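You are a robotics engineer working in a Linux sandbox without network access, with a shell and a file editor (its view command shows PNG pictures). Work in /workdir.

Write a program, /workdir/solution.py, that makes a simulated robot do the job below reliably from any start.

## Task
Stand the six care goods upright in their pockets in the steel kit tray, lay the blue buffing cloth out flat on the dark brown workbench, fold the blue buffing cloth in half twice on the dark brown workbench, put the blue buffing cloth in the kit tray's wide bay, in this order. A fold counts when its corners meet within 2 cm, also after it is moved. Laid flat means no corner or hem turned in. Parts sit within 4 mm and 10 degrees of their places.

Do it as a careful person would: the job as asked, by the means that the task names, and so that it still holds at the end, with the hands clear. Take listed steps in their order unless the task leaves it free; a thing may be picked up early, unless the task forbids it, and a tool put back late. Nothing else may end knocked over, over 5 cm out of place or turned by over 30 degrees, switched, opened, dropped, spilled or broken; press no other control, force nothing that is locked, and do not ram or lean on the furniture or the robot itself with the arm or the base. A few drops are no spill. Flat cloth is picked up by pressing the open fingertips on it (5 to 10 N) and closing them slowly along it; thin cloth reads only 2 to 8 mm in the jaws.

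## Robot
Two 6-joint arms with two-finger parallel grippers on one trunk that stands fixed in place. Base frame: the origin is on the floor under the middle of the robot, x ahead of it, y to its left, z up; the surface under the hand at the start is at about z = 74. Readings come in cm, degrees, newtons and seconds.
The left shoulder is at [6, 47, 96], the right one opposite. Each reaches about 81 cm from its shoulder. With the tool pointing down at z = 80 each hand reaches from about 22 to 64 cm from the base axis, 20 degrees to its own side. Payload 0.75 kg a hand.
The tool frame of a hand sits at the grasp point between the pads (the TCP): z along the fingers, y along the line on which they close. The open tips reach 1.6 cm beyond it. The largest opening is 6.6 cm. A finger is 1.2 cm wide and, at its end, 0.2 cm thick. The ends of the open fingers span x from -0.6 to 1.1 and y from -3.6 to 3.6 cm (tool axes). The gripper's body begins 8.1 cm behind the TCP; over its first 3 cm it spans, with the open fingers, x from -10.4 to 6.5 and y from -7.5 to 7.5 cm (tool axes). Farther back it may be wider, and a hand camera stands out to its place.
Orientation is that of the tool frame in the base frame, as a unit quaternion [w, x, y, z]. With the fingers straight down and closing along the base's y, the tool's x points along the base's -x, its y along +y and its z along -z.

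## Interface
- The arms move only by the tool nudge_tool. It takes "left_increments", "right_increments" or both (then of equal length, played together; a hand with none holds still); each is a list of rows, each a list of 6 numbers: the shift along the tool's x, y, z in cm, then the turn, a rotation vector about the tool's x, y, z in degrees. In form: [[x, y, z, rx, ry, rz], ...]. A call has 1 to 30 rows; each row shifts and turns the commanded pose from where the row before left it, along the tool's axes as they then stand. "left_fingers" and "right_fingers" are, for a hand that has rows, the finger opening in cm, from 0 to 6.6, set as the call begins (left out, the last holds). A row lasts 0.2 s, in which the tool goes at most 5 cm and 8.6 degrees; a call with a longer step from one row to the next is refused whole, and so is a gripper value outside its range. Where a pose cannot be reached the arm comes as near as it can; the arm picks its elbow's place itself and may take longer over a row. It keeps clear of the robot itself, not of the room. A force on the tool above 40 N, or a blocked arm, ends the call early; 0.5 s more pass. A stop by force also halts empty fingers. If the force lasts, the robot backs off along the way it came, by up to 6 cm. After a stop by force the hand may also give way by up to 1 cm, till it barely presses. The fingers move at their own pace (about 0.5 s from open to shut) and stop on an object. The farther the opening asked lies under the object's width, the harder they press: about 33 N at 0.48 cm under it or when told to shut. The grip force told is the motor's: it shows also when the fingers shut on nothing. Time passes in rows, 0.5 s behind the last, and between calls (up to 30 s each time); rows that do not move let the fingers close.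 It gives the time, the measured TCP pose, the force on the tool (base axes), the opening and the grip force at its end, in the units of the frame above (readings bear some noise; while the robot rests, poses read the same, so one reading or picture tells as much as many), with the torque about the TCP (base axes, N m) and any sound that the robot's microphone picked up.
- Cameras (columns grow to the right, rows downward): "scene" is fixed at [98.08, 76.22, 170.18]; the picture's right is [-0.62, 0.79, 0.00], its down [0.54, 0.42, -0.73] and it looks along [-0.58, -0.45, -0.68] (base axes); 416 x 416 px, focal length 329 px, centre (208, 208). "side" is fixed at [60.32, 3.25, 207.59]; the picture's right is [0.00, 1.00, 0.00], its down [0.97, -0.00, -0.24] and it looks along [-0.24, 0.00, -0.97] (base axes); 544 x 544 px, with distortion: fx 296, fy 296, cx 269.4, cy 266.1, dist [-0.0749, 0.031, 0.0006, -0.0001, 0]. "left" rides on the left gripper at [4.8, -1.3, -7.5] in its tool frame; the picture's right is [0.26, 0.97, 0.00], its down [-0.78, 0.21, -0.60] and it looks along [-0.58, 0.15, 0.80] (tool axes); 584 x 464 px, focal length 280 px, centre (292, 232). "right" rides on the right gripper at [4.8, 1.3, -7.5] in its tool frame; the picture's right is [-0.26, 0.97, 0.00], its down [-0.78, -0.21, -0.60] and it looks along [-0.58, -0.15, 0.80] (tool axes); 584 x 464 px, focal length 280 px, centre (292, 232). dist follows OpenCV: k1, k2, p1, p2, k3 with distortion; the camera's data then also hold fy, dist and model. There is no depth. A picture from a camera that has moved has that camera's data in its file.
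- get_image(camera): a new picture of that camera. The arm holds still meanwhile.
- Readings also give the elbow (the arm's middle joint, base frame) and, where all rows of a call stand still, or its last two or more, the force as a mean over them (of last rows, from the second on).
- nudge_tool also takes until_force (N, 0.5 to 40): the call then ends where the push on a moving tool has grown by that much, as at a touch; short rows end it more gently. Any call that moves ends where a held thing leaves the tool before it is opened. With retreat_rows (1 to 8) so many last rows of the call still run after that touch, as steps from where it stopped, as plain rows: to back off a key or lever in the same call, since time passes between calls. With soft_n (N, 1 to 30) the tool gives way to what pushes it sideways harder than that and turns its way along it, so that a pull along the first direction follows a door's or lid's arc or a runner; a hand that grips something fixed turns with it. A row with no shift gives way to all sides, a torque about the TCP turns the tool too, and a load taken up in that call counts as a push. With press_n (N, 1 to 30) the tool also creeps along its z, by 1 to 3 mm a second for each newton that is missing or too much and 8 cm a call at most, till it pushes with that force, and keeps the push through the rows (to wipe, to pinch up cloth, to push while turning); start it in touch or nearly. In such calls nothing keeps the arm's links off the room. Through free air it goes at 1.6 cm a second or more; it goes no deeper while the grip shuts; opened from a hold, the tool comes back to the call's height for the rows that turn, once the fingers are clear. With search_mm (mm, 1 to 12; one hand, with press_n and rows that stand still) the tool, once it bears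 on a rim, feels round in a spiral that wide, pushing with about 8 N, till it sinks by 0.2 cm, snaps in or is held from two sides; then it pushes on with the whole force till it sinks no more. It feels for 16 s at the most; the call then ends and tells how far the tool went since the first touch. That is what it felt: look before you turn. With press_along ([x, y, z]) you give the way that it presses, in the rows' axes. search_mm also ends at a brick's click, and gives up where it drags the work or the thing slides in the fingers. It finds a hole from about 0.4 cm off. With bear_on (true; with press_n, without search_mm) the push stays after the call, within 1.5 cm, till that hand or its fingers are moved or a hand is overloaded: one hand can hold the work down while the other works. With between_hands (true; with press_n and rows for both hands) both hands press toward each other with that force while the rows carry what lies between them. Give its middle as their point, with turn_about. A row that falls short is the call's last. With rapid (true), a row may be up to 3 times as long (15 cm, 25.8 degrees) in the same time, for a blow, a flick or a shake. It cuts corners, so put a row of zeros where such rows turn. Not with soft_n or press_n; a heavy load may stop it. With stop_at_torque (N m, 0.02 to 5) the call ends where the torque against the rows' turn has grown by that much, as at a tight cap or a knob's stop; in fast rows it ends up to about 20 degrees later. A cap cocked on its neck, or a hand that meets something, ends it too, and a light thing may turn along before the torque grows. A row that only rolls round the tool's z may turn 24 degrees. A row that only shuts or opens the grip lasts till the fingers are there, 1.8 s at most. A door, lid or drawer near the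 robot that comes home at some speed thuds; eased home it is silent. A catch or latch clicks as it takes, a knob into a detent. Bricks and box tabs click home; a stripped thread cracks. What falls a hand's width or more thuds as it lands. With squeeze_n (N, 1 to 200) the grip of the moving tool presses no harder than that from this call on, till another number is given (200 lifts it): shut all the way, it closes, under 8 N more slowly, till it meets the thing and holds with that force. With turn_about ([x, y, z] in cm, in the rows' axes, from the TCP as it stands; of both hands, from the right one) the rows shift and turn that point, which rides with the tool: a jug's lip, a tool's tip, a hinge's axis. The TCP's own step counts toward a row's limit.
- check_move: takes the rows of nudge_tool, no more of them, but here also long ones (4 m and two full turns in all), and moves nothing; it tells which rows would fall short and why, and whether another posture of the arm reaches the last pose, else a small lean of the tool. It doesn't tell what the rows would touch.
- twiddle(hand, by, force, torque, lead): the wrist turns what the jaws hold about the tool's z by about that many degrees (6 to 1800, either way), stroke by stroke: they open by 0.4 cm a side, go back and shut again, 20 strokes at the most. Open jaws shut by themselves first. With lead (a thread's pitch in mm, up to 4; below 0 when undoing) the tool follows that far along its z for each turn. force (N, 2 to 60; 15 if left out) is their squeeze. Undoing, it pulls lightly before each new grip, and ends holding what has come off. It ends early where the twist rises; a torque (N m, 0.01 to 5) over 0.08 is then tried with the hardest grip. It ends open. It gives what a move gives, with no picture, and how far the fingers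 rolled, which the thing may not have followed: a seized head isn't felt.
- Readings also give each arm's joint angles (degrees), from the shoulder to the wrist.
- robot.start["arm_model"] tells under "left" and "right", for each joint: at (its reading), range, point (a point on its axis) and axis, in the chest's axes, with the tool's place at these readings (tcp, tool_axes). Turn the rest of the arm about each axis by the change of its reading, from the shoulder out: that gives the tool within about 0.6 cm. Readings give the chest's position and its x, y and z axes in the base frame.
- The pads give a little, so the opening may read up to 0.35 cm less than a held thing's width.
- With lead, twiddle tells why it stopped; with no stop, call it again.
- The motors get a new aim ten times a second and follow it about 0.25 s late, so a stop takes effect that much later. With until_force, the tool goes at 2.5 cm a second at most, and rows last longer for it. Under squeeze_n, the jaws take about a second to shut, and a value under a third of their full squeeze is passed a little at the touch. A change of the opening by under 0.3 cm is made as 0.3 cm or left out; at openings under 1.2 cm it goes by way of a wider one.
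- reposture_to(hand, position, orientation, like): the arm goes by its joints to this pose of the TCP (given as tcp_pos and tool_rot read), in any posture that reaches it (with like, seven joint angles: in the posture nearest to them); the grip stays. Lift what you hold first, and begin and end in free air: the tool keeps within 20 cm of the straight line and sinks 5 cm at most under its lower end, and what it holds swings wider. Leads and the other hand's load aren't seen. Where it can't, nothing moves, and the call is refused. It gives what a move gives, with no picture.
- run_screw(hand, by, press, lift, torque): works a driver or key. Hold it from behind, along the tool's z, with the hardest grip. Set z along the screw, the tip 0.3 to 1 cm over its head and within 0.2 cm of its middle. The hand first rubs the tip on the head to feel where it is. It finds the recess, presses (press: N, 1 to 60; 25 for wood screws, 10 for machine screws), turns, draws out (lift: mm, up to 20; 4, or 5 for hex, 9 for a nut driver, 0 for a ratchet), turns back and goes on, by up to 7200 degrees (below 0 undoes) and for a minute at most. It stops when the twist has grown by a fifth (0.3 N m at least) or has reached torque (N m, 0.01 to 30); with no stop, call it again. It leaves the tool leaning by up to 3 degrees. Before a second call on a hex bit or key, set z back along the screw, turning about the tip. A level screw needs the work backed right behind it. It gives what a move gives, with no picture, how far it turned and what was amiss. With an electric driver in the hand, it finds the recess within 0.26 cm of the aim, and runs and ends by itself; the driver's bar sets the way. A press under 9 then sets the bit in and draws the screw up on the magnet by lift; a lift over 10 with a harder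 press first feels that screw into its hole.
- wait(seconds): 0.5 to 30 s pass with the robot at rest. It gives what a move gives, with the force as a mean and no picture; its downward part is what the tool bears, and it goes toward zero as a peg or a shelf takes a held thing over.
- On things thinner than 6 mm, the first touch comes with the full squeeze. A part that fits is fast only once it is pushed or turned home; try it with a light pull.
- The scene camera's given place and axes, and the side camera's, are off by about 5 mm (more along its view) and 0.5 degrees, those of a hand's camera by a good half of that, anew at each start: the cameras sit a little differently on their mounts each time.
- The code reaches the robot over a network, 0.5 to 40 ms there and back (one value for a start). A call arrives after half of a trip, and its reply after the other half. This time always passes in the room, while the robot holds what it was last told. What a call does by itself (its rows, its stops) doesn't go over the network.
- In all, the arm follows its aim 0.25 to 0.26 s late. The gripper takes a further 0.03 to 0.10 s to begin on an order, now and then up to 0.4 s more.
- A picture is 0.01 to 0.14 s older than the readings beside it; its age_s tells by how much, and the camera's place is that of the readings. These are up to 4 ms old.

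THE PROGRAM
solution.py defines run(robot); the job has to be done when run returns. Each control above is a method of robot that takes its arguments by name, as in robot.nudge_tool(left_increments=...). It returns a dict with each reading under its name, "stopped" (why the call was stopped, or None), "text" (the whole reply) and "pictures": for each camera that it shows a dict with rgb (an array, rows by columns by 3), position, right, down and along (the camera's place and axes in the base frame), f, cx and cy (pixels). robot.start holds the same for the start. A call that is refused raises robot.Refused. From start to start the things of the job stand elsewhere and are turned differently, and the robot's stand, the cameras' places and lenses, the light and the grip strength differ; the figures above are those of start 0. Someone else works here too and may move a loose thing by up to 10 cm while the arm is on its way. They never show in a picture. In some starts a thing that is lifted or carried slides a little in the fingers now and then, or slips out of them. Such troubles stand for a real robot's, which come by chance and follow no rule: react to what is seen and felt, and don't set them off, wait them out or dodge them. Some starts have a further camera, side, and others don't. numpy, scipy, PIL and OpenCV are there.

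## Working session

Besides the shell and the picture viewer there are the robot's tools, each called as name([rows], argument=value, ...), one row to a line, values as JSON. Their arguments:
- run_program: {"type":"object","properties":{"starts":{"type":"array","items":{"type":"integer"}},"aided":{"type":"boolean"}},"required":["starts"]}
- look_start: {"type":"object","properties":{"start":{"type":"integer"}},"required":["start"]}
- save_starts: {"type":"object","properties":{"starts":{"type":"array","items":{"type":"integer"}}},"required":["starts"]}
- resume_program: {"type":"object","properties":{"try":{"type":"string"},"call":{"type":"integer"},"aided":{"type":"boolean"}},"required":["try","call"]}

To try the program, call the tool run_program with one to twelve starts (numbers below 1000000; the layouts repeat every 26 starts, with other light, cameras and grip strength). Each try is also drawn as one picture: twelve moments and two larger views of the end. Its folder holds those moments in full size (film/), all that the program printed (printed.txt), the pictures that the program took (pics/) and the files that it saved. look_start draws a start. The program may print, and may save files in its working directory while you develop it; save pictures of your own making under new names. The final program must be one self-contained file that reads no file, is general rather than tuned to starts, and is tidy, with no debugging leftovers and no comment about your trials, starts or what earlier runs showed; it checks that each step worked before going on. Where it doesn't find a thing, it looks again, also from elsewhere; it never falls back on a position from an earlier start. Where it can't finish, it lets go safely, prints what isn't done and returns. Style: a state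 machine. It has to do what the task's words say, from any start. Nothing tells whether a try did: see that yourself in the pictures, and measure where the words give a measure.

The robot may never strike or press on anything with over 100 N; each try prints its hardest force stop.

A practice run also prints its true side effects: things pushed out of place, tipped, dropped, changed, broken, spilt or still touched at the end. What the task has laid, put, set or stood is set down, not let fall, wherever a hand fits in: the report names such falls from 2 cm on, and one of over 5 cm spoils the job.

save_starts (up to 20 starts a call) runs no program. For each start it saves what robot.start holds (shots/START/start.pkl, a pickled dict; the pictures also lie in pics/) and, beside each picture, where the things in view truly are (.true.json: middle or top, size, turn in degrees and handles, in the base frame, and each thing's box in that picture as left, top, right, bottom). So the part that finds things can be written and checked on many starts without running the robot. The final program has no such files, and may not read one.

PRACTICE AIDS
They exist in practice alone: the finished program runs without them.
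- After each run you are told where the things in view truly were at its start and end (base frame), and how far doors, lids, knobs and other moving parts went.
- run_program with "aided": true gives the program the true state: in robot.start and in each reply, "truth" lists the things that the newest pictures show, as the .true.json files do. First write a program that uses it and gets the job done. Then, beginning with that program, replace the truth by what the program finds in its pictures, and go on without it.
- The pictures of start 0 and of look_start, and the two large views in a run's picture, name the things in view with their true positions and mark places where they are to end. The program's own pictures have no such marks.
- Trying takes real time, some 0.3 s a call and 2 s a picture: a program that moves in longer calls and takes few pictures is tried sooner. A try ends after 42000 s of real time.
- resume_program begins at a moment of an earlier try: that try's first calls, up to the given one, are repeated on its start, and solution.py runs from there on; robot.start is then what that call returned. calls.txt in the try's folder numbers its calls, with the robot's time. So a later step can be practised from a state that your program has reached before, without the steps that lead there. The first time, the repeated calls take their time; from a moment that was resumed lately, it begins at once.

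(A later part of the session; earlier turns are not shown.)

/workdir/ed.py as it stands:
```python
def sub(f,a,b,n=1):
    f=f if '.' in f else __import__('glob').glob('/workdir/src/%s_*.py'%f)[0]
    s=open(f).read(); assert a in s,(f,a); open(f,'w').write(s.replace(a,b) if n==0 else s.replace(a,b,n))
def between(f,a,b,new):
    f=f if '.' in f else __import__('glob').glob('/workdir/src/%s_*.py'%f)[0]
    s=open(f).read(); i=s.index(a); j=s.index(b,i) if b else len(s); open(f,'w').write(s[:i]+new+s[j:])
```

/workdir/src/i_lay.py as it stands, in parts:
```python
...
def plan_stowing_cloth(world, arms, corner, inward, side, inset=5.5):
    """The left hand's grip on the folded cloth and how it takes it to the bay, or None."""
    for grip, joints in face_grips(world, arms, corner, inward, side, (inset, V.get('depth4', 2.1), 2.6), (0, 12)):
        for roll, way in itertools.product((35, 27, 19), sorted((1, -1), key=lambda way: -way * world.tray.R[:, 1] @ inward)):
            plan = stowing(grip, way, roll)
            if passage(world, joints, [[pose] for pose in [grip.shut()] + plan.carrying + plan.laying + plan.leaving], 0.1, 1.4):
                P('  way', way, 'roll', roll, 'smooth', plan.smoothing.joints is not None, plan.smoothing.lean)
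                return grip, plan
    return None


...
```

```bash
cd /workdir && python3 - <<'E'
from ed import *
sub('i',", 'smooth', plan.smoothing.joints is not None, plan.smoothing.lean)",")")
E
sed -n 70,120p sim.py; cat allsim.sh; cat src/f_plan.py
```

```text
    if r==s.inspect: S.cloth=s.expected.mean(0)+(S.cloth-e0)@about_z(heading(s.open_end)-heading(o)).T; paint()
    return r
ClothJob.drag=drag
TABLES={(55,-35.5):(4,6,7,10,11,13,14,16,17,22,25),(60,-30.5):(0,1,2,20),(60,-20.5):(9,),(60,-10.5):(3,8,12,15,18,19,21,23),(65,-10.5):(5,),(50,-40.5):(24,)}
for n in [int(a) for a in args if a!='-v']:
    S.hems=0; th=truth(n); t=th['steel kit tray']; S.tray=level_frame(*t['centre'][:2],t['yaw']); S.table=next(vec(*k,BENCH) for k,v in TABLES.items() if n in v)
    S.cloth=np.array(th['blue buffing cloth']['corners']); m=S.cloth.mean(0); S.cloth=m+(S.cloth-m)*1.1; paint()
    with open('/workdir/runs/014_start1/ck_277.pkl','rb') as fh: pickle.load(fh); job=Loader(fh).load()
    job.calibration=types.SimpleNamespace(touch=lambda *a:None); w=job.world; w.cramped=[]; w.move_tray(S.tray); pts=BENCH_CHART.points(BENCH); col=sample(S.im,TEX.cells(pts))
    w.bare=col[...,0]==59; w.to_bin=distance_chart((col[...,0]==170)&(col[...,1]==100))-2.5; w.to_cloth=distance_chart(col[...,2]==130)
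    print('== layout',n,'tray',S.tray.p[:2],round(t['yaw']),'table',S.table[:2]); SPY[0].n=SPY[0].clock=0; t0=time.time()
    c=ClothJob(job)
    try: c.run(c.chart_bench); print('END',c.done,dict(c.attempts),'calls',SPY[0].n,'sim %.0f'%SPY[0].clock,'cpu %.0f'%(time.time()-t0))
    except Exception: print(traceback.format_exc()[-900:])
#!/bin/bash
(timeout 560 python3 -u sim.py 0 1 2 3 4 5 6 7 8 9 10 11 12 > /tmp/s1.txt 2>&1 & timeout 560 python3 -u sim.py 13 14 15 16 17 18 19 20 21 22 23 24 25 > /tmp/s2.txt 2>&1; wait)
cat /tmp/s1.txt /tmp/s2.txt | sed 's/array//g; s/  */ /g' | grep -E "${1:-^==|END|ARMS|Error}" | sed "s/'//g; s/flat, first fold, second fold, bay/ALL/; s/table.*//" | tr '\n' ' ' | sed 's/== layout/\n/g' | cut -c1-${2:-170}


# ---------------------------------------------------------------- what stands where, and how to move it

BIN_TOP, BIN_HALF, HEAP_TOP = 85.7, 14.0, 80.0
PLATE_FRONT, PLATE_TOP = 18.3, 84.0


@functools.lru_cache(maxsize=None)
def gripper_cloud(opening):
    """Points all over the gripper and the wrist, in the tool frame."""
    parts = [box_points(np.linspace(-10.4, 6.5, 12), np.linspace(-7.5, 7.5, 11), (-8.1,)),
             box_points((-10.4, 6.5), np.linspace(-7.5, 7.5, 11), (-9.6, -11.1)),
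             round_points(*[(4.5, z) for z in (-14, -17, -20, -23)])[::3]]
    for side in (-1, 1):
        sections = finger_points(side, opening).reshape(3, 4, 3)
        for a, b in zip(sections, sections[1:]):
            corners = np.linspace(a, b, 8)
            parts += [corners.reshape(-1, 3), ((corners[:, :2] + corners[:, 2:]) / 2).reshape(-1, 3)]
    return np.vstack(parts)


def distance_chart(mask):
    """For each cell of the bench's chart, the distance in cm to the nearest cell of the mask."""
    return np.minimum(cv2.distanceTransform((~mask).astype(np.uint8), cv2.DIST_L2, 3) * BENCH_CHART.cell, 99)


def on_chart(chart, points):
    """Values of a chart of the bench under the points."""
    index = np.clip(np.round(BENCH_CHART.cells(points)), 0, np.array(BENCH_CHART.shape[::-1]) - 1).astype(int)
    return chart[index[..., 1], index[..., 0]]


class World:
    """What is known to stand on the bench."""

    def __init__(self, tray):
        self.tray, self.tray_doubt = tray, np.zeros((3, 3))
        self.things, self.cramped = [], []
        self.bare = np.zeros(BENCH_CHART.shape, bool)
        self.to_bin = self.to_cloth = self.to_any = self.room = distance_chart(self.bare)

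    def chart(self, views):
        """Note where the bench is bare, and where the bin and the cloth are."""
        self.bare = np.any([bench_grain(view)[1] > 0 for view in views], axis=0)
        points = BENCH_CHART.points(BENCH)

        def covered_by(colour):
            seen = np.any([(sample(view.likeness(colour), view.project(points)) > 0.5) & view.shows(view.project(points))
                           for view in views], axis=0)
            return cv2.morphologyEx((seen & ~self.bare).astype(np.uint8), cv2.MORPH_OPEN, np.ones((7, 7), np.uint8)) > 0

        self.to_bin = distance_chart(covered_by("orange")) - 2.5
        self.to_cloth = distance_chart(covered_by("blue") & (ndimage.binary_fill_holes(
            cv2.morphologyEx(self.bare.astype(np.uint8), cv2.MORPH_CLOSE, np.ones((25, 25), np.uint8)))))

    def chart_rim(self, views):
        """Find the bin's pale rim, which juts out well beyond its foot."""
        pixels = [view.project(BENCH_CHART.points(BIN_TOP - 1.2)) for view in views]
        shown = [view.shows(own) for view, own in zip(views, pixels)]
        glow = [sample(np.clip(tint[..., 0] - tint[..., 1] - 0.25, 0, 0.3) * np.clip(tint[..., 2], 0, 2), own)
                for view, own in zip(views, pixels) for tint in [view.tint - view.bench_tint.astype(np.float32)]]
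        glow = np.float32(sum(np.multiply(glow, shown)) / (sum(shown) + 0.5))
        x, y = np.meshgrid(np.arange(-2, 22, BENCH_CHART.cell), np.arange(-16, 16, BENCH_CHART.cell))
        inside = np.minimum(x, BIN_HALF - np.abs(y))
        match = cv2.matchTemplate(glow, np.float32(np.sign(inside) * (np.abs(inside) < 1.2)), cv2.TM_CCORR)
        row, column = np.unravel_index(match.argmax(), match.shape)
        x, y, _ = np.moveaxis(BENCH_CHART.points(0) - BENCH_CHART.points(0)[row, column] - (2, 16, 0), 2, 0)
        rim = (x > 0) & (np.abs(y) < BIN_HALF)
        P('  rim', match.max(), BENCH_CHART.points(0)[row, column] + (2, 16, 0))
        self.to_bin = distance_chart(rim) - 0.8 if (self.to_bin[rim] < 0).any() else self.to_bin - 5

    def chart_room(self, views, cloth):
        """Note the open bench on which the cloth may be laid, and how far each place is from what stands there."""
        bare = np.any([bench_grain(view)[1] > 0 for view in views], axis=0)
        self.bare = self.bare | bare
        points = BENCH_CHART.points(BENCH)
        tray = (np.abs(self.tray.local(points)[..., :2]) < TRAY_HALF).all(2)
        free = ndimage.binary_fill_holes(cv2.morphologyEx((bare | cloth).astype(np.uint8), cv2.MORPH_CLOSE, np.ones((15, 15)))) & ~tray
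        rags = np.any([(sample(view.likeness("yellow"), view.project(points)) > 0.5) & view.shows(view.project(points)) for view in views], 0)
        rags = ndimage.binary_opening(rags & ~bare & ~ndimage.binary_dilation(tray, iterations=40), iterations=3)
        self.to_cloth = distance_chart(rags)
        standing = [np.linalg.norm(points - thing.middle, axis=2) < 5 for thing in self.things if thing.pocket is None]
        standing = np.any([tray, rags, self.to_bin < 2, points[..., 0] < PLATE_FRONT, *standing], 0)
        self.to_any, self.room = distance_chart(standing), distance_chart(standing | ~free)

    def surface(self):
        """Where the bench is, going by its bare parts."""
        seen = cv2.morphologyEx(self.bare.astype(np.uint8), cv2.MORPH_OPEN, np.ones((15, 15), np.uint8))
        return cv2.fillConvexPoly(np.zeros_like(seen), cv2.convexHull(cv2.findNonZero(seen)), 1) > 0

    def tray_touched(self, by=1.0):
        self.tray_doubt = self.tray_doubt + np.diag((by * vec(0.3, 0.3, 1.0)) ** 2)

    def move_tray(self, tray):
        for thing in self.things:
            if thing.pocket is not None:
                thing.pose = tray @ self.tray.inverse() @ thing.pose
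        self.tray = tray

    def track_tray(self, view):
        """Fit a hand's view to the tray, and move the tray by its likely share of the misfit.

        Returns the tray as it stands relative to that camera and how unsure its pockets' place is, or None."""
        view, read = copy.copy(view), view.pose
        for thing in self.things:
            if thing.pocket is not None:
                view.hide(thing.points, 4)
        goods = np.max([view.likeness(colour) for colour in ("red", "yellow", "green", "pink", "blue")], axis=0) > 0.7
        view.hidden = view.hidden | cv2.dilate(cv2.erode(goods.astype(np.uint8), np.ones((5, 5))), np.ones((15, 15)))
        lever = -np.column_stack([np.eye(6)[:, :2], np.append(np.radians(np.cross(UP, read.p - self.tray.p)), UP)])
        scatter = np.linalg.inv(spread(0.2, 0.2, 0.15, 0.4, 0.4, 0.4)) + lever @ self.tray_doubt @ lever.T
        fits = []
        for shift in [np.zeros(3)] + [0.6 * direction(angle) for angle in range(0, 360, 60)]:
            view.pose = read
            share, information = fit_view(view, self.tray.shifted(shift), np.linalg.inv(scatter), (12, 8, 5, 3, 3))
            fits.append((share - 0.05 * norm(shift), shift, view.pose, information))
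            if share > 0.85:
                break
        share, shift, pose, information = max(fits, key=lambda fit: fit[0])
        P('  tray share %.2f' % share, len(fits), len(visible_edges(view, self.tray)[0]), shift, read.twist_to(pose))
        if share < 0.68:
            return None
        seen = read @ pose.inverse() @ self.tray.shifted(shift)
        x, y, yaw = self.tray_doubt @ lever.T @ np.linalg.solve(scatter, read.twist_to(pose))
        noise = np.linalg.inv(information + 1e-3 * np.eye(6))
        self.tray_doubt = self.tray_doubt - self.tray_doubt @ lever.T @ np.linalg.solve(scatter + noise, lever @ self.tray_doubt)
        self.move_tray(self.tray.moved(vec(x + shift[0], y + shift[1], 0, 0, 0, yaw)))
        swing = np.hstack([np.eye(3), np.radians(np.cross(np.eye(3), seen.apply((STRIP, 0, FOAM)) - read.p)).T])[:2]
        return seen, np.sqrt(np.trace(swing @ np.linalg.inv(np.linalg.inv(scatter) + information) @ swing.T))

    @staticmethod
    def on_bench(point):
        return 14 < point[0] < 88 and -60 < point[1] < 84

    def level_at(self, point):
        """The height of the surface under a point."""
        x, y, _ = self.tray.local(point)
        return BENCH if abs(x) > TRAY_HALF[0] or abs(y) > TRAY_HALF[1] else FOAM if x < STRIP_EDGE else FLOOR

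    def pocket_pose(self, number, yaw=0.0):
        return Pose(np.append(POCKETS[number][1], FLOOR), about_z(yaw))

    def in_pocket(self, number, checked=False):
        return Thing(KINDS[POCKETS[number][0]], self.tray @ self.pocket_pose(number), number, checked)

    def gaps(self, points, without=None):
        """The least distance of the points from each thing that is in the way."""
        local = self.tray.local(points)
        walls = np.maximum(np.abs((np.abs(local[:, :2]) - TRAY_HALF + 0.2).max(1)) - 0.2, local[:, 2] - RIM)
        foam = solid_distances(local - vec(STRIP, 0, BENCH), vec(3.55, 12, FOAM - BENCH))
        columns = np.maximum(np.hypot(points[:, 0] - 6, np.abs(points[:, 1]) - 47) - 14, points[:, 2] - 98)
        gaps = [points[:, 2] - BENCH, walls, foam, np.minimum(np.maximum(points[:, 0] - PLATE_FRONT, points[:, 2] - PLATE_TOP), columns),
                np.maximum(on_chart(self.to_bin, points), points[:, 2] - BIN_TOP),
                np.maximum(on_chart(self.to_cloth, points), points[:, 2] - HEAP_TOP) + 0.3]
        return np.array([gap.min() for gap in gaps + [t.distances(points) for t in self.things if t is not without]])

    def carrying_path(self, start, end, cloud, without):
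        """Poses from start to end, each as low as lets the cloud pass over everything."""
        twist = start.twist_to(end)
        shares = np.linspace(0, 1, int(max(norm(twist[:3]) / 1.5, norm(twist[3:]) / 8)) + 3)
        poses, rises = [start.toward(end, share) for share in shares], []
        for pose in poses:
            points = pose.apply(cloud)
            rises.append(next((rise for rise in range(14) if self.gaps(points + rise * UP, without).min() > 1.0), 14))
        rises = ndimage.maximum_filter1d(rises, 3)
        steps = np.abs(np.subtract.outer(range(len(poses)), range(len(poses))))
        return [pose.shifted(rise * UP) for pose, rise in zip(poses, (rises - 1.2 * steps).max(1))]


def entry_poses(kind, way, steepness):
    """Poses that take a thing into its pocket, relative to its seat: tilted, it dips the corner that lies
    toward heading `way` in, leans it against the walls there, and rights itself along them."""
    toward = np.sign(direction(way).round(3)) if kind.symmetry else direction(way)
    corner = toward * kind.size / 2
    slope = steepness * toward * np.minimum((0.6 if kind.symmetry else 0.8) / kind.size, 0.27)
    dip = 0.6 * steepness
    poses = []
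    for tilt, inward, depth in ((1, -0.25, -0.7), (1, -0.25, dip), (1, 0.22, dip), (0, 0.18, 1.0)):
        R = turn(tilt * np.degrees(np.arctan(norm(slope))) * np.cross(UP, unit(slope)))
        poses.append(Pose(corner - R @ corner + inward * toward + (FOAM - FLOOR - depth) * UP, R))
    return poses


class Transfer:
    """One way to move a thing: with which arm and grasp (the tool in the thing's frame), and where to.

    Fingers that close `askew` to the thing's faces turn it by that much."""

    def __init__(self, arm, thing, tool, width, askew):
        self.arm, self.thing, self.width, self.askew = arm, thing, width, askew
        self.approach = thing.pose.inverse() @ tool
        self.grasp = Pose(thing.pose.p, about_z(askew) @ thing.pose.R).inverse() @ tool
        self.wide, self.loose = min(OPEN, width + 2.6 + abs(askew) / 15), min(OPEN, width + 0.8)
        self.target = self.pocket = self.joints = None
        self.cost = 0.0

    def standoff(self, tool):
        """The tool lifted until its fingertips are above the thing."""
        points = (tool @ self.grasp.inverse()).apply(self.thing.kind.points)
        return tool.shifted((points[:, 2].max() + 1.5 - tool.apply(finger_points(1, 0))[:, 2].min()) * UP)

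    def way_in(self):
        """The tool high above the thing, just above it, and at the grasp."""
        tool = self.thing.pose @ self.approach
        standoff = self.standoff(tool)
        return standoff.shifted(max(85 - standoff.apply(GRIPPER)[:, 2].min(), 0) * UP), standoff, tool

    def viewpoint(self, blank):
        """Joints near the way in from which the hand's camera sees the whole thing."""
        arm, view = self.arm, copy.copy(blank)
        for q in itertools.chain([arm.joints_for(self.way_in()[0], self.joints)], arm.viewpoints(self.thing.middle, (23, 27, 32, 38))):
            if q is not None:
                view.pose = arm.camera_at(q)[0]
                if view.frames(view.project(self.thing.points), 25).all():
                    return q
        raise Trouble("the %s cannot be seen from nearby" % self.thing.kind.name)

    def station(self, world, tool, opening, headroom=8):
        """Joints and cost of having the hand at a pose, or None where it cannot come or does not fit."""
        q = self.arm.joints_for(tool, np.zeros(6))
        if q is None or abs(q[5]) > 160 or self.arm.joints_for(tool.shifted(headroom * UP), q) is None:
            return None
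        gaps = world.gaps(tool.apply(gripper_cloud(opening)), self.thing)
        if gaps.min() < 0.12:
            return None
        strain = 0.1 * max(30 - q[2], 0) + 0.1 * max(22 - q[4], 0) + 0.5 * max(q[1] - 65, 0)
        return q, 3 * (np.maximum(1.3 - gaps, 0) ** 2).sum() + strain

    def path(self, world, start, end, held):
        cloud = np.vstack([gripper_cloud(self.width), held.apply(self.thing.kind.points[::2])])
        return world.carrying_path(start, end, cloud, self.thing)

    def to(self, world, target, pocket=None):
        """This transfer ending at a target pose, or None."""
        station = self.station(world, target @ self.grasp, self.loose if pocket is not None else self.wide)
        if station is None:
            return None
        transfer = copy.copy(self)
        transfer.target, transfer.pocket = target, pocket
        transfer.cost += station[1] + norm(turn_of(target.R @ self.thing.pose.R.T)) / 150
        return transfer

    def entries(self, world, held):
        """The ways into the pocket that the hand has room for, the best first."""
        kind, found = self.thing.kind, []
        for way, steepness in itertools.product(range(45, 405, 90 if kind.symmetry else 45), (1.0, 0.7, 0.4)):
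            poses = entry_poses(kind, way, steepness)
            stations = [self.station(world, self.target @ pose @ held.inverse(), self.width, 0) for pose in poses]
            if all(stations):
                found.append((max(cost for _, cost in stations) + 12 * (1 - steepness), poses))
        return [poses for _, poses in sorted(found, key=lambda entry: entry[0])]

    def passable(self, world):
        start, end = (tool.shifted(3.2 * UP) for tool in (self.thing.pose @ self.approach, self.target @ self.grasp))
        joints = self.arm.line(self.path(world, start, end, self.grasp.inverse()), 3.0, seed=self.joints)
        return joints is not None and all(q[4] > 11 and abs(q[3]) < 100 for q in joints)


def grasps(world, arm, thing, leans, askews=(0,), stretch=0.0):
    """The transfers that can take a thing up as it stands or lies, the easiest first.

    At a `stretch` of 1 the fingertips take it high up and at its near end."""
    kind, axes = thing.kind, thing.pose.R
    if not kind.symmetry and abs(axes[2, 2]) > 0.7:
        outward = heading(thing.middle - arm.shoulder)
        closings, askews = [(outward + yaw, kind.size[0]) for yaw in range(0, 360, 15)], (0,)
    else:
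        level = [(np.cross(axes[:, 2], UP), kind.size[0])] if not kind.symmetry else \
            [(axes[:, i], kind.size[i]) for i in (0, 1) if abs(axes[2, i]) < 0.4]
        closings = [(heading(axis) + side, width) for axis, width in level for side in (-90, 90)]
    found = []
    for (yaw, width), lean, askew in itertools.product(closings, leans, askews):
        if askew and width > 3:
            continue
        pad = thing.pose.apply(kind.grip * UP) if thing.upright else thing.middle
        pad[2] = max(pad[2], thing.points[:, 2].min() + 1.6)
        R = pointing_down(yaw + askew, lean)
        length = np.abs(direction(yaw) @ axes) @ kind.size if kind.symmetry else 0.0
        nearer = max(length / 2 - 1.0 - 0.3 * width * abs(np.tan(np.radians(askew))), 0)
        pad += stretch * ((kind.high_grip - kind.grip) * UP * thing.upright - nearer * direction(yaw) - 0.35 * R[:, 2])
        tool = Pose(pad - R @ PAD, R)
        transfer = Transfer(arm, thing, tool, width, askew)
        station = transfer.station(world, tool, transfer.wide)
        if station is not None:
            transfer.joints, transfer.lean = station[0], lean
            transfer.cost = station[1] + abs(lean) / 12 + abs(askew) / 5 + 3.0 * (width > 5.2) + abs(station[0][5]) / 200
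            found.append(transfer)
    return sorted(found, key=lambda transfer: transfer.cost)


def cheapest(world, transfers):
    ranked = sorted((transfer for transfer in transfers if transfer), key=lambda transfer: transfer.cost)
    return next((transfer for transfer in ranked[:12] if transfer.passable(world)), None)


def plan_stowing(world, arm, thing):
    """A transfer that takes a standing thing straight to a free pocket of its kind, or None."""
    taken = [other.pocket for other in world.things if other is not thing]
    pockets = [n for n, pocket in enumerate(POCKETS) if pocket[0] == thing.kind.name and n not in taken]
    if not thing.upright:
        return None
    return cheapest(world, [grasp.to(world, world.tray @ world.pocket_pose(n, yaw), n)
                            for grasp in grasps(world, arm, thing, (0, 10, 20))[:8] for n in pockets
                            for yaw in range(0, 360, thing.kind.symmetry or 45)])


def free_spots(world, thing, home, limit):
    """Places on the bench with room for a thing and within `limit` of `home`, the handiest first."""
    roomy = distance_chart(~ndimage.binary_closing(world.bare, iterations=4))
    spots = []
    for xy in box_points(np.arange(28, 78, 2.0), np.arange(-25, 72, 2.0), (0,))[:, :2]:
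        reach, way = norm(xy - home), norm(xy - thing.middle[:2])
        if reach < limit:
            gap = world.gaps(np.append(xy, BENCH + 2)[None], thing)[1:].min()
            room = min(gap, on_chart(roomy, xy) + 2)
            if room > 6 or (way < 7 and gap > 4.5):
                spots.append((max(reach - 53, 0) + max(28 - reach, 0) + 0.5 * max(10 - room, 0) + way / 15, xy))
    return [xy for _, xy in sorted(spots, key=lambda spot: spot[0])]


def plan_standing(world, options, home, limit=np.inf):
    """A transfer with one of these grasps that stands their thing on the bench near `home`, or None."""
    thing = options[0].thing
    upended = np.eye(3) if thing.pose.R[2, 2] > -0.5 else turn((0, 90, 0))
    for xy in free_spots(world, thing, home, limit)[:120]:
        transfer = cheapest(world, [
            grasp.to(world, resting(thing.kind, about_z(yaw + heading(thing.pose.R[:, 0])) @ upended, xy).pose)
            for grasp in options if norm(xy - grasp.arm.shoulder[:2]) < 76 for yaw in range(0, 360, 15)])
        if transfer:
            return transfer
    return None


def plan_staging(world, arms, thing, stretch):
    """A transfer that stands a thing where the left hand takes it more easily, or None."""
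    home = arms[0].shoulder[:2]
    options = [grasp for arm in arms
               for grasp in grasps(world, arm, thing, (-45, -30, 0, 15, 25, 30, 35, 40, 44, 48, 51, 54, 57, 60),
                                   (0, -15, 15, -28, 28, -38, 38) if thing.upright else (0,), stretch)[:6 if thing.upright else 16]]
    limit = max(norm(thing.middle[:2] - home) - 1.5, 56) if thing.upright else np.inf
    return plan_standing(world, options, home, limit) if options else None


def plan_next(world, arms, things):
    """The next transfer: straight into a pocket if that can be done, else to a better place on the bench."""
    nearest = sorted(things, key=lambda thing: norm(thing.middle - arms[0].shoulder))
    lowest = sorted(nearest, key=lambda thing: thing.kind.size[2])
    plans = itertools.chain((plan_stowing(world, arms[0], thing) for thing in lowest),
                            (plan_staging(world, arms, thing, stretch) for stretch in (0, 0.5, 1) for thing in nearest))
    return next((plan for plan in plans if plan), None)
```

```bash
cd /workdir && grep -a "PLAN\|TROUBLE\|STOPPED\|set down\|HOME\|UPRIGHT" runs/121_start15/out.txt | cut -c1-150 | head -70
```

```text
[41 104s] PLAN jar left lean 0 askew 0 width 4.9 pocket 2 [56.15 51.24 76.  ] -> [34.33 56.03 74.4 ] cost 3.0
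[62 127s]   UPRIGHT [-0.01 -0.18  0.12 -0.98  1.08  0.03] [ 2.2 -0.1 -1.9]
[63 128s]   HOME 0.05 [0.08 0.08 0.02] [ 0.  -0.3  0.6]
[72 136s] PLAN block left lean 10 askew 0 width 5.0 pocket 1 [66.25 33.78 76.3 ] -> [43.77 54.41 74.4 ] cost 7.2
[91 159s]   UPRIGHT [-0.27  0.14 -0.97 -0.27  0.27  0.21] [-6.8 -0.5 14. ]
[99 168s]   UPRIGHT [-0.34  0.16 -0.99 -0.07  0.79  0.27] [-4.9 -0.7 13.7]
[107 177s]   UPRIGHT [-0.01  0.2   0.07  6.53 -0.11 -0.35] [-2.7 -1.   0.7]
[108 179s]   HOME 0.05 [0.2  0.12 0.21] [-4.4  0.4  7.9]
[117 186s] PLAN bar left lean 0 askew 0 width 2.2 pocket 3 [51.2  65.36 77.1 ] -> [39.99 57.05 74.4 ] cost 0.2
[136 207s]   UPRIGHT [ 0.02  0.28 -0.1   4.85  0.38 -0.15] [-0.6 -1.4  1.3]
[137 209s]   HOME 0.05 [ 0.15 -0.14  0.41] [-4.6 -1.3 13.4]
[146 216s] PLAN bar left lean 20 askew 0 width 2.2 pocket 4 [69.79 50.13 77.1 ] -> [39.4 53.4 74.4] cost 3.4
[169 243s]   UPRIGHT [ 0.03  0.05 -0.91  0.04 -0.04  0.08] [-1.9  0.8 -0.7]
[177 253s]   UPRIGHT [ 0.15  0.04 -0.82  0.43 -2.98  0.06] [-1.7 -0.1 -0.6]
[185 264s]   UPRIGHT [ 0.01 -0.2  -0.95  0.06 -0.6  -0.07] [ 2.7  1.3 -1.6]
[193 274s]   UPRIGHT [-0.02 -0.05 -0.88  0.22  0.06 -0.05] [ 1.8 -0.5 -0.7]
[201 285s]   UPRIGHT [ 0.24  0.07 -0.84  0.41 -3.83  0.36] [-1.3  0.8 -0.2]
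[202 286s] TROUBLE seat the bar does not go into its pocket
[205 291s] STOPPED nudge_tool stopped in row 16 (left hand): the held thing left the tool; the commanded pose is now the measured one
[206 292s] TROUBLE carry stopped in row 16 (left hand): the held thing left the tool; the commanded pose is now the measured one
[219 309s] PLAN bottle left lean 0 askew 0 width 3.2 pocket 5 [55.53 37.39 78.41] -> [28.72 56.86 74.4 ] cost 0.2
[231 329s] STOPPED nudge_tool stopped in row 18 (left hand): the held thing left the tool; the commanded pose is now the measured one
[232 330s] TROUBLE carry stopped in row 18 (left hand): the held thing left the tool; the commanded pose is now the measured one
[245 345s] PLAN bottle left lean 0 askew 0 width 3.2 pocket 5 [40.59 48.11 78.8 ] -> [28.69 56.83 74.4 ] cost 0.3
[264 371s]   UPRIGHT [ 0.04  0.08 -0.06  0.01 -0.45 -0.15] [ 0.8  1.4 -2.2]
[265 372s]   HOME 0.05 [-0.02 -0.02  0.01] [-2.3  1.8 11.5]
[273 379s] PLAN brush left lean 35 askew 0 width 1.6 pocket None [69.15 19.85 76.5 ] -> [58. 37. 74.] cost 3.1
[289 398s]   set down [58.35 36.95 73.98] [-3.8  0.7  6.5]
[293 402s] PLAN brush left lean 0 askew 0 width 1.6 pocket 0 [58.32 36.97 76.5 ] -> [47.81 53.8  74.4 ] cost 7.2
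[312 423s]   UPRIGHT [ 0.18  0.15  0.34  1.84 -2.28  0.62] [ 2.5  1.7 -0.6]
[313 425s]   HOME 0.05 [-0.11 -0.28 -0.08] [-1.7 -1.1  0.7]
[322 435s] PLAN bar left lean 40 askew 0 width 2.2 pocket None [35.05 33.93 75.51] -> [32. 23. 74.] cost 6.3
[338 459s] STOPPED nudge_tool stopped in row 6 (left hand): the force on the tool passed its limit at 57 N (the readings are from after the stop); the
[339 460s] TROUBLE set_down stopped in row 6 (left hand): the force on the tool passed its limit at 57 N (the readings are from after the stop); the c
[341 461s] TROUBLE put_aside there is no place to stand the bar
[343 465s] TROUBLE put_aside there is no place to stand the bar
[345 469s] TROUBLE put_aside there is no place to stand the bar
[347 473s] TROUBLE put_aside there is no place to stand the bar
[349 477s] TROUBLE put_aside there is no place to stand the bar
[351 481s] TROUBLE put_aside there is no place to stand the bar
[353 485s] TROUBLE put_aside there is no place to stand the bar
[355 489s] TROUBLE put_aside there is no place to stand the bar
[357 493s] TROUBLE put_aside there is no place to stand the bar
[359 497s] TROUBLE put_aside there is no place to stand the bar
[361 501s] TROUBLE put_aside there is no place to stand the bar
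[452 675s] STOPPED nudge_tool stopped in row 3 (left hand): the held thing left the tool; the commanded pose is now the measured one
[453 675s] TROUBLE spread stopped in row 3 (left hand): the held thing left the tool; the commanded pose is now the measured one
[656 1024s] STOPPED nudge_tool stopped in row 1 (right hand): the held thing left the tool; the commanded pose is now the measured one
[657 1025s] TROUBLE spread stopped in row 1 (right hand): the held thing left the tool; the commanded pose is now the measured one
[690 1080s] STOPPED nudge_tool stopped in row 1 (right hand): the held thing left the tool; the commanded pose is now the measured one
[691 1081s] TROUBLE spread stopped in row 1 (right hand): the held thing left the tool; the commanded pose is now the measured one
[796 1256s] STOPPED nudge_tool stopped in row 1 (left hand): the held thing left the tool; the commanded pose is now the measured one
[797 1257s] TROUBLE spread stopped in row 1 (left hand): the held thing left the tool; the commanded pose is now the measured one
[985 1601s] STOPPED nudge_tool stopped in row 3 (right hand): the held thing left the tool; the commanded pose is now the measured one
[986 1602s] TROUBLE spread stopped in row 3 (right hand): the held thing left the tool; the commanded pose is now the measured one
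[1186 1955s] STOPPED nudge_tool stopped in row 1 (left hand): the held thing left the tool; the commanded pose is now the measured one
[1187 1956s] TROUBLE spread stopped in row 1 (left hand): the held thing left the tool; the commanded pose is now the measured one
```

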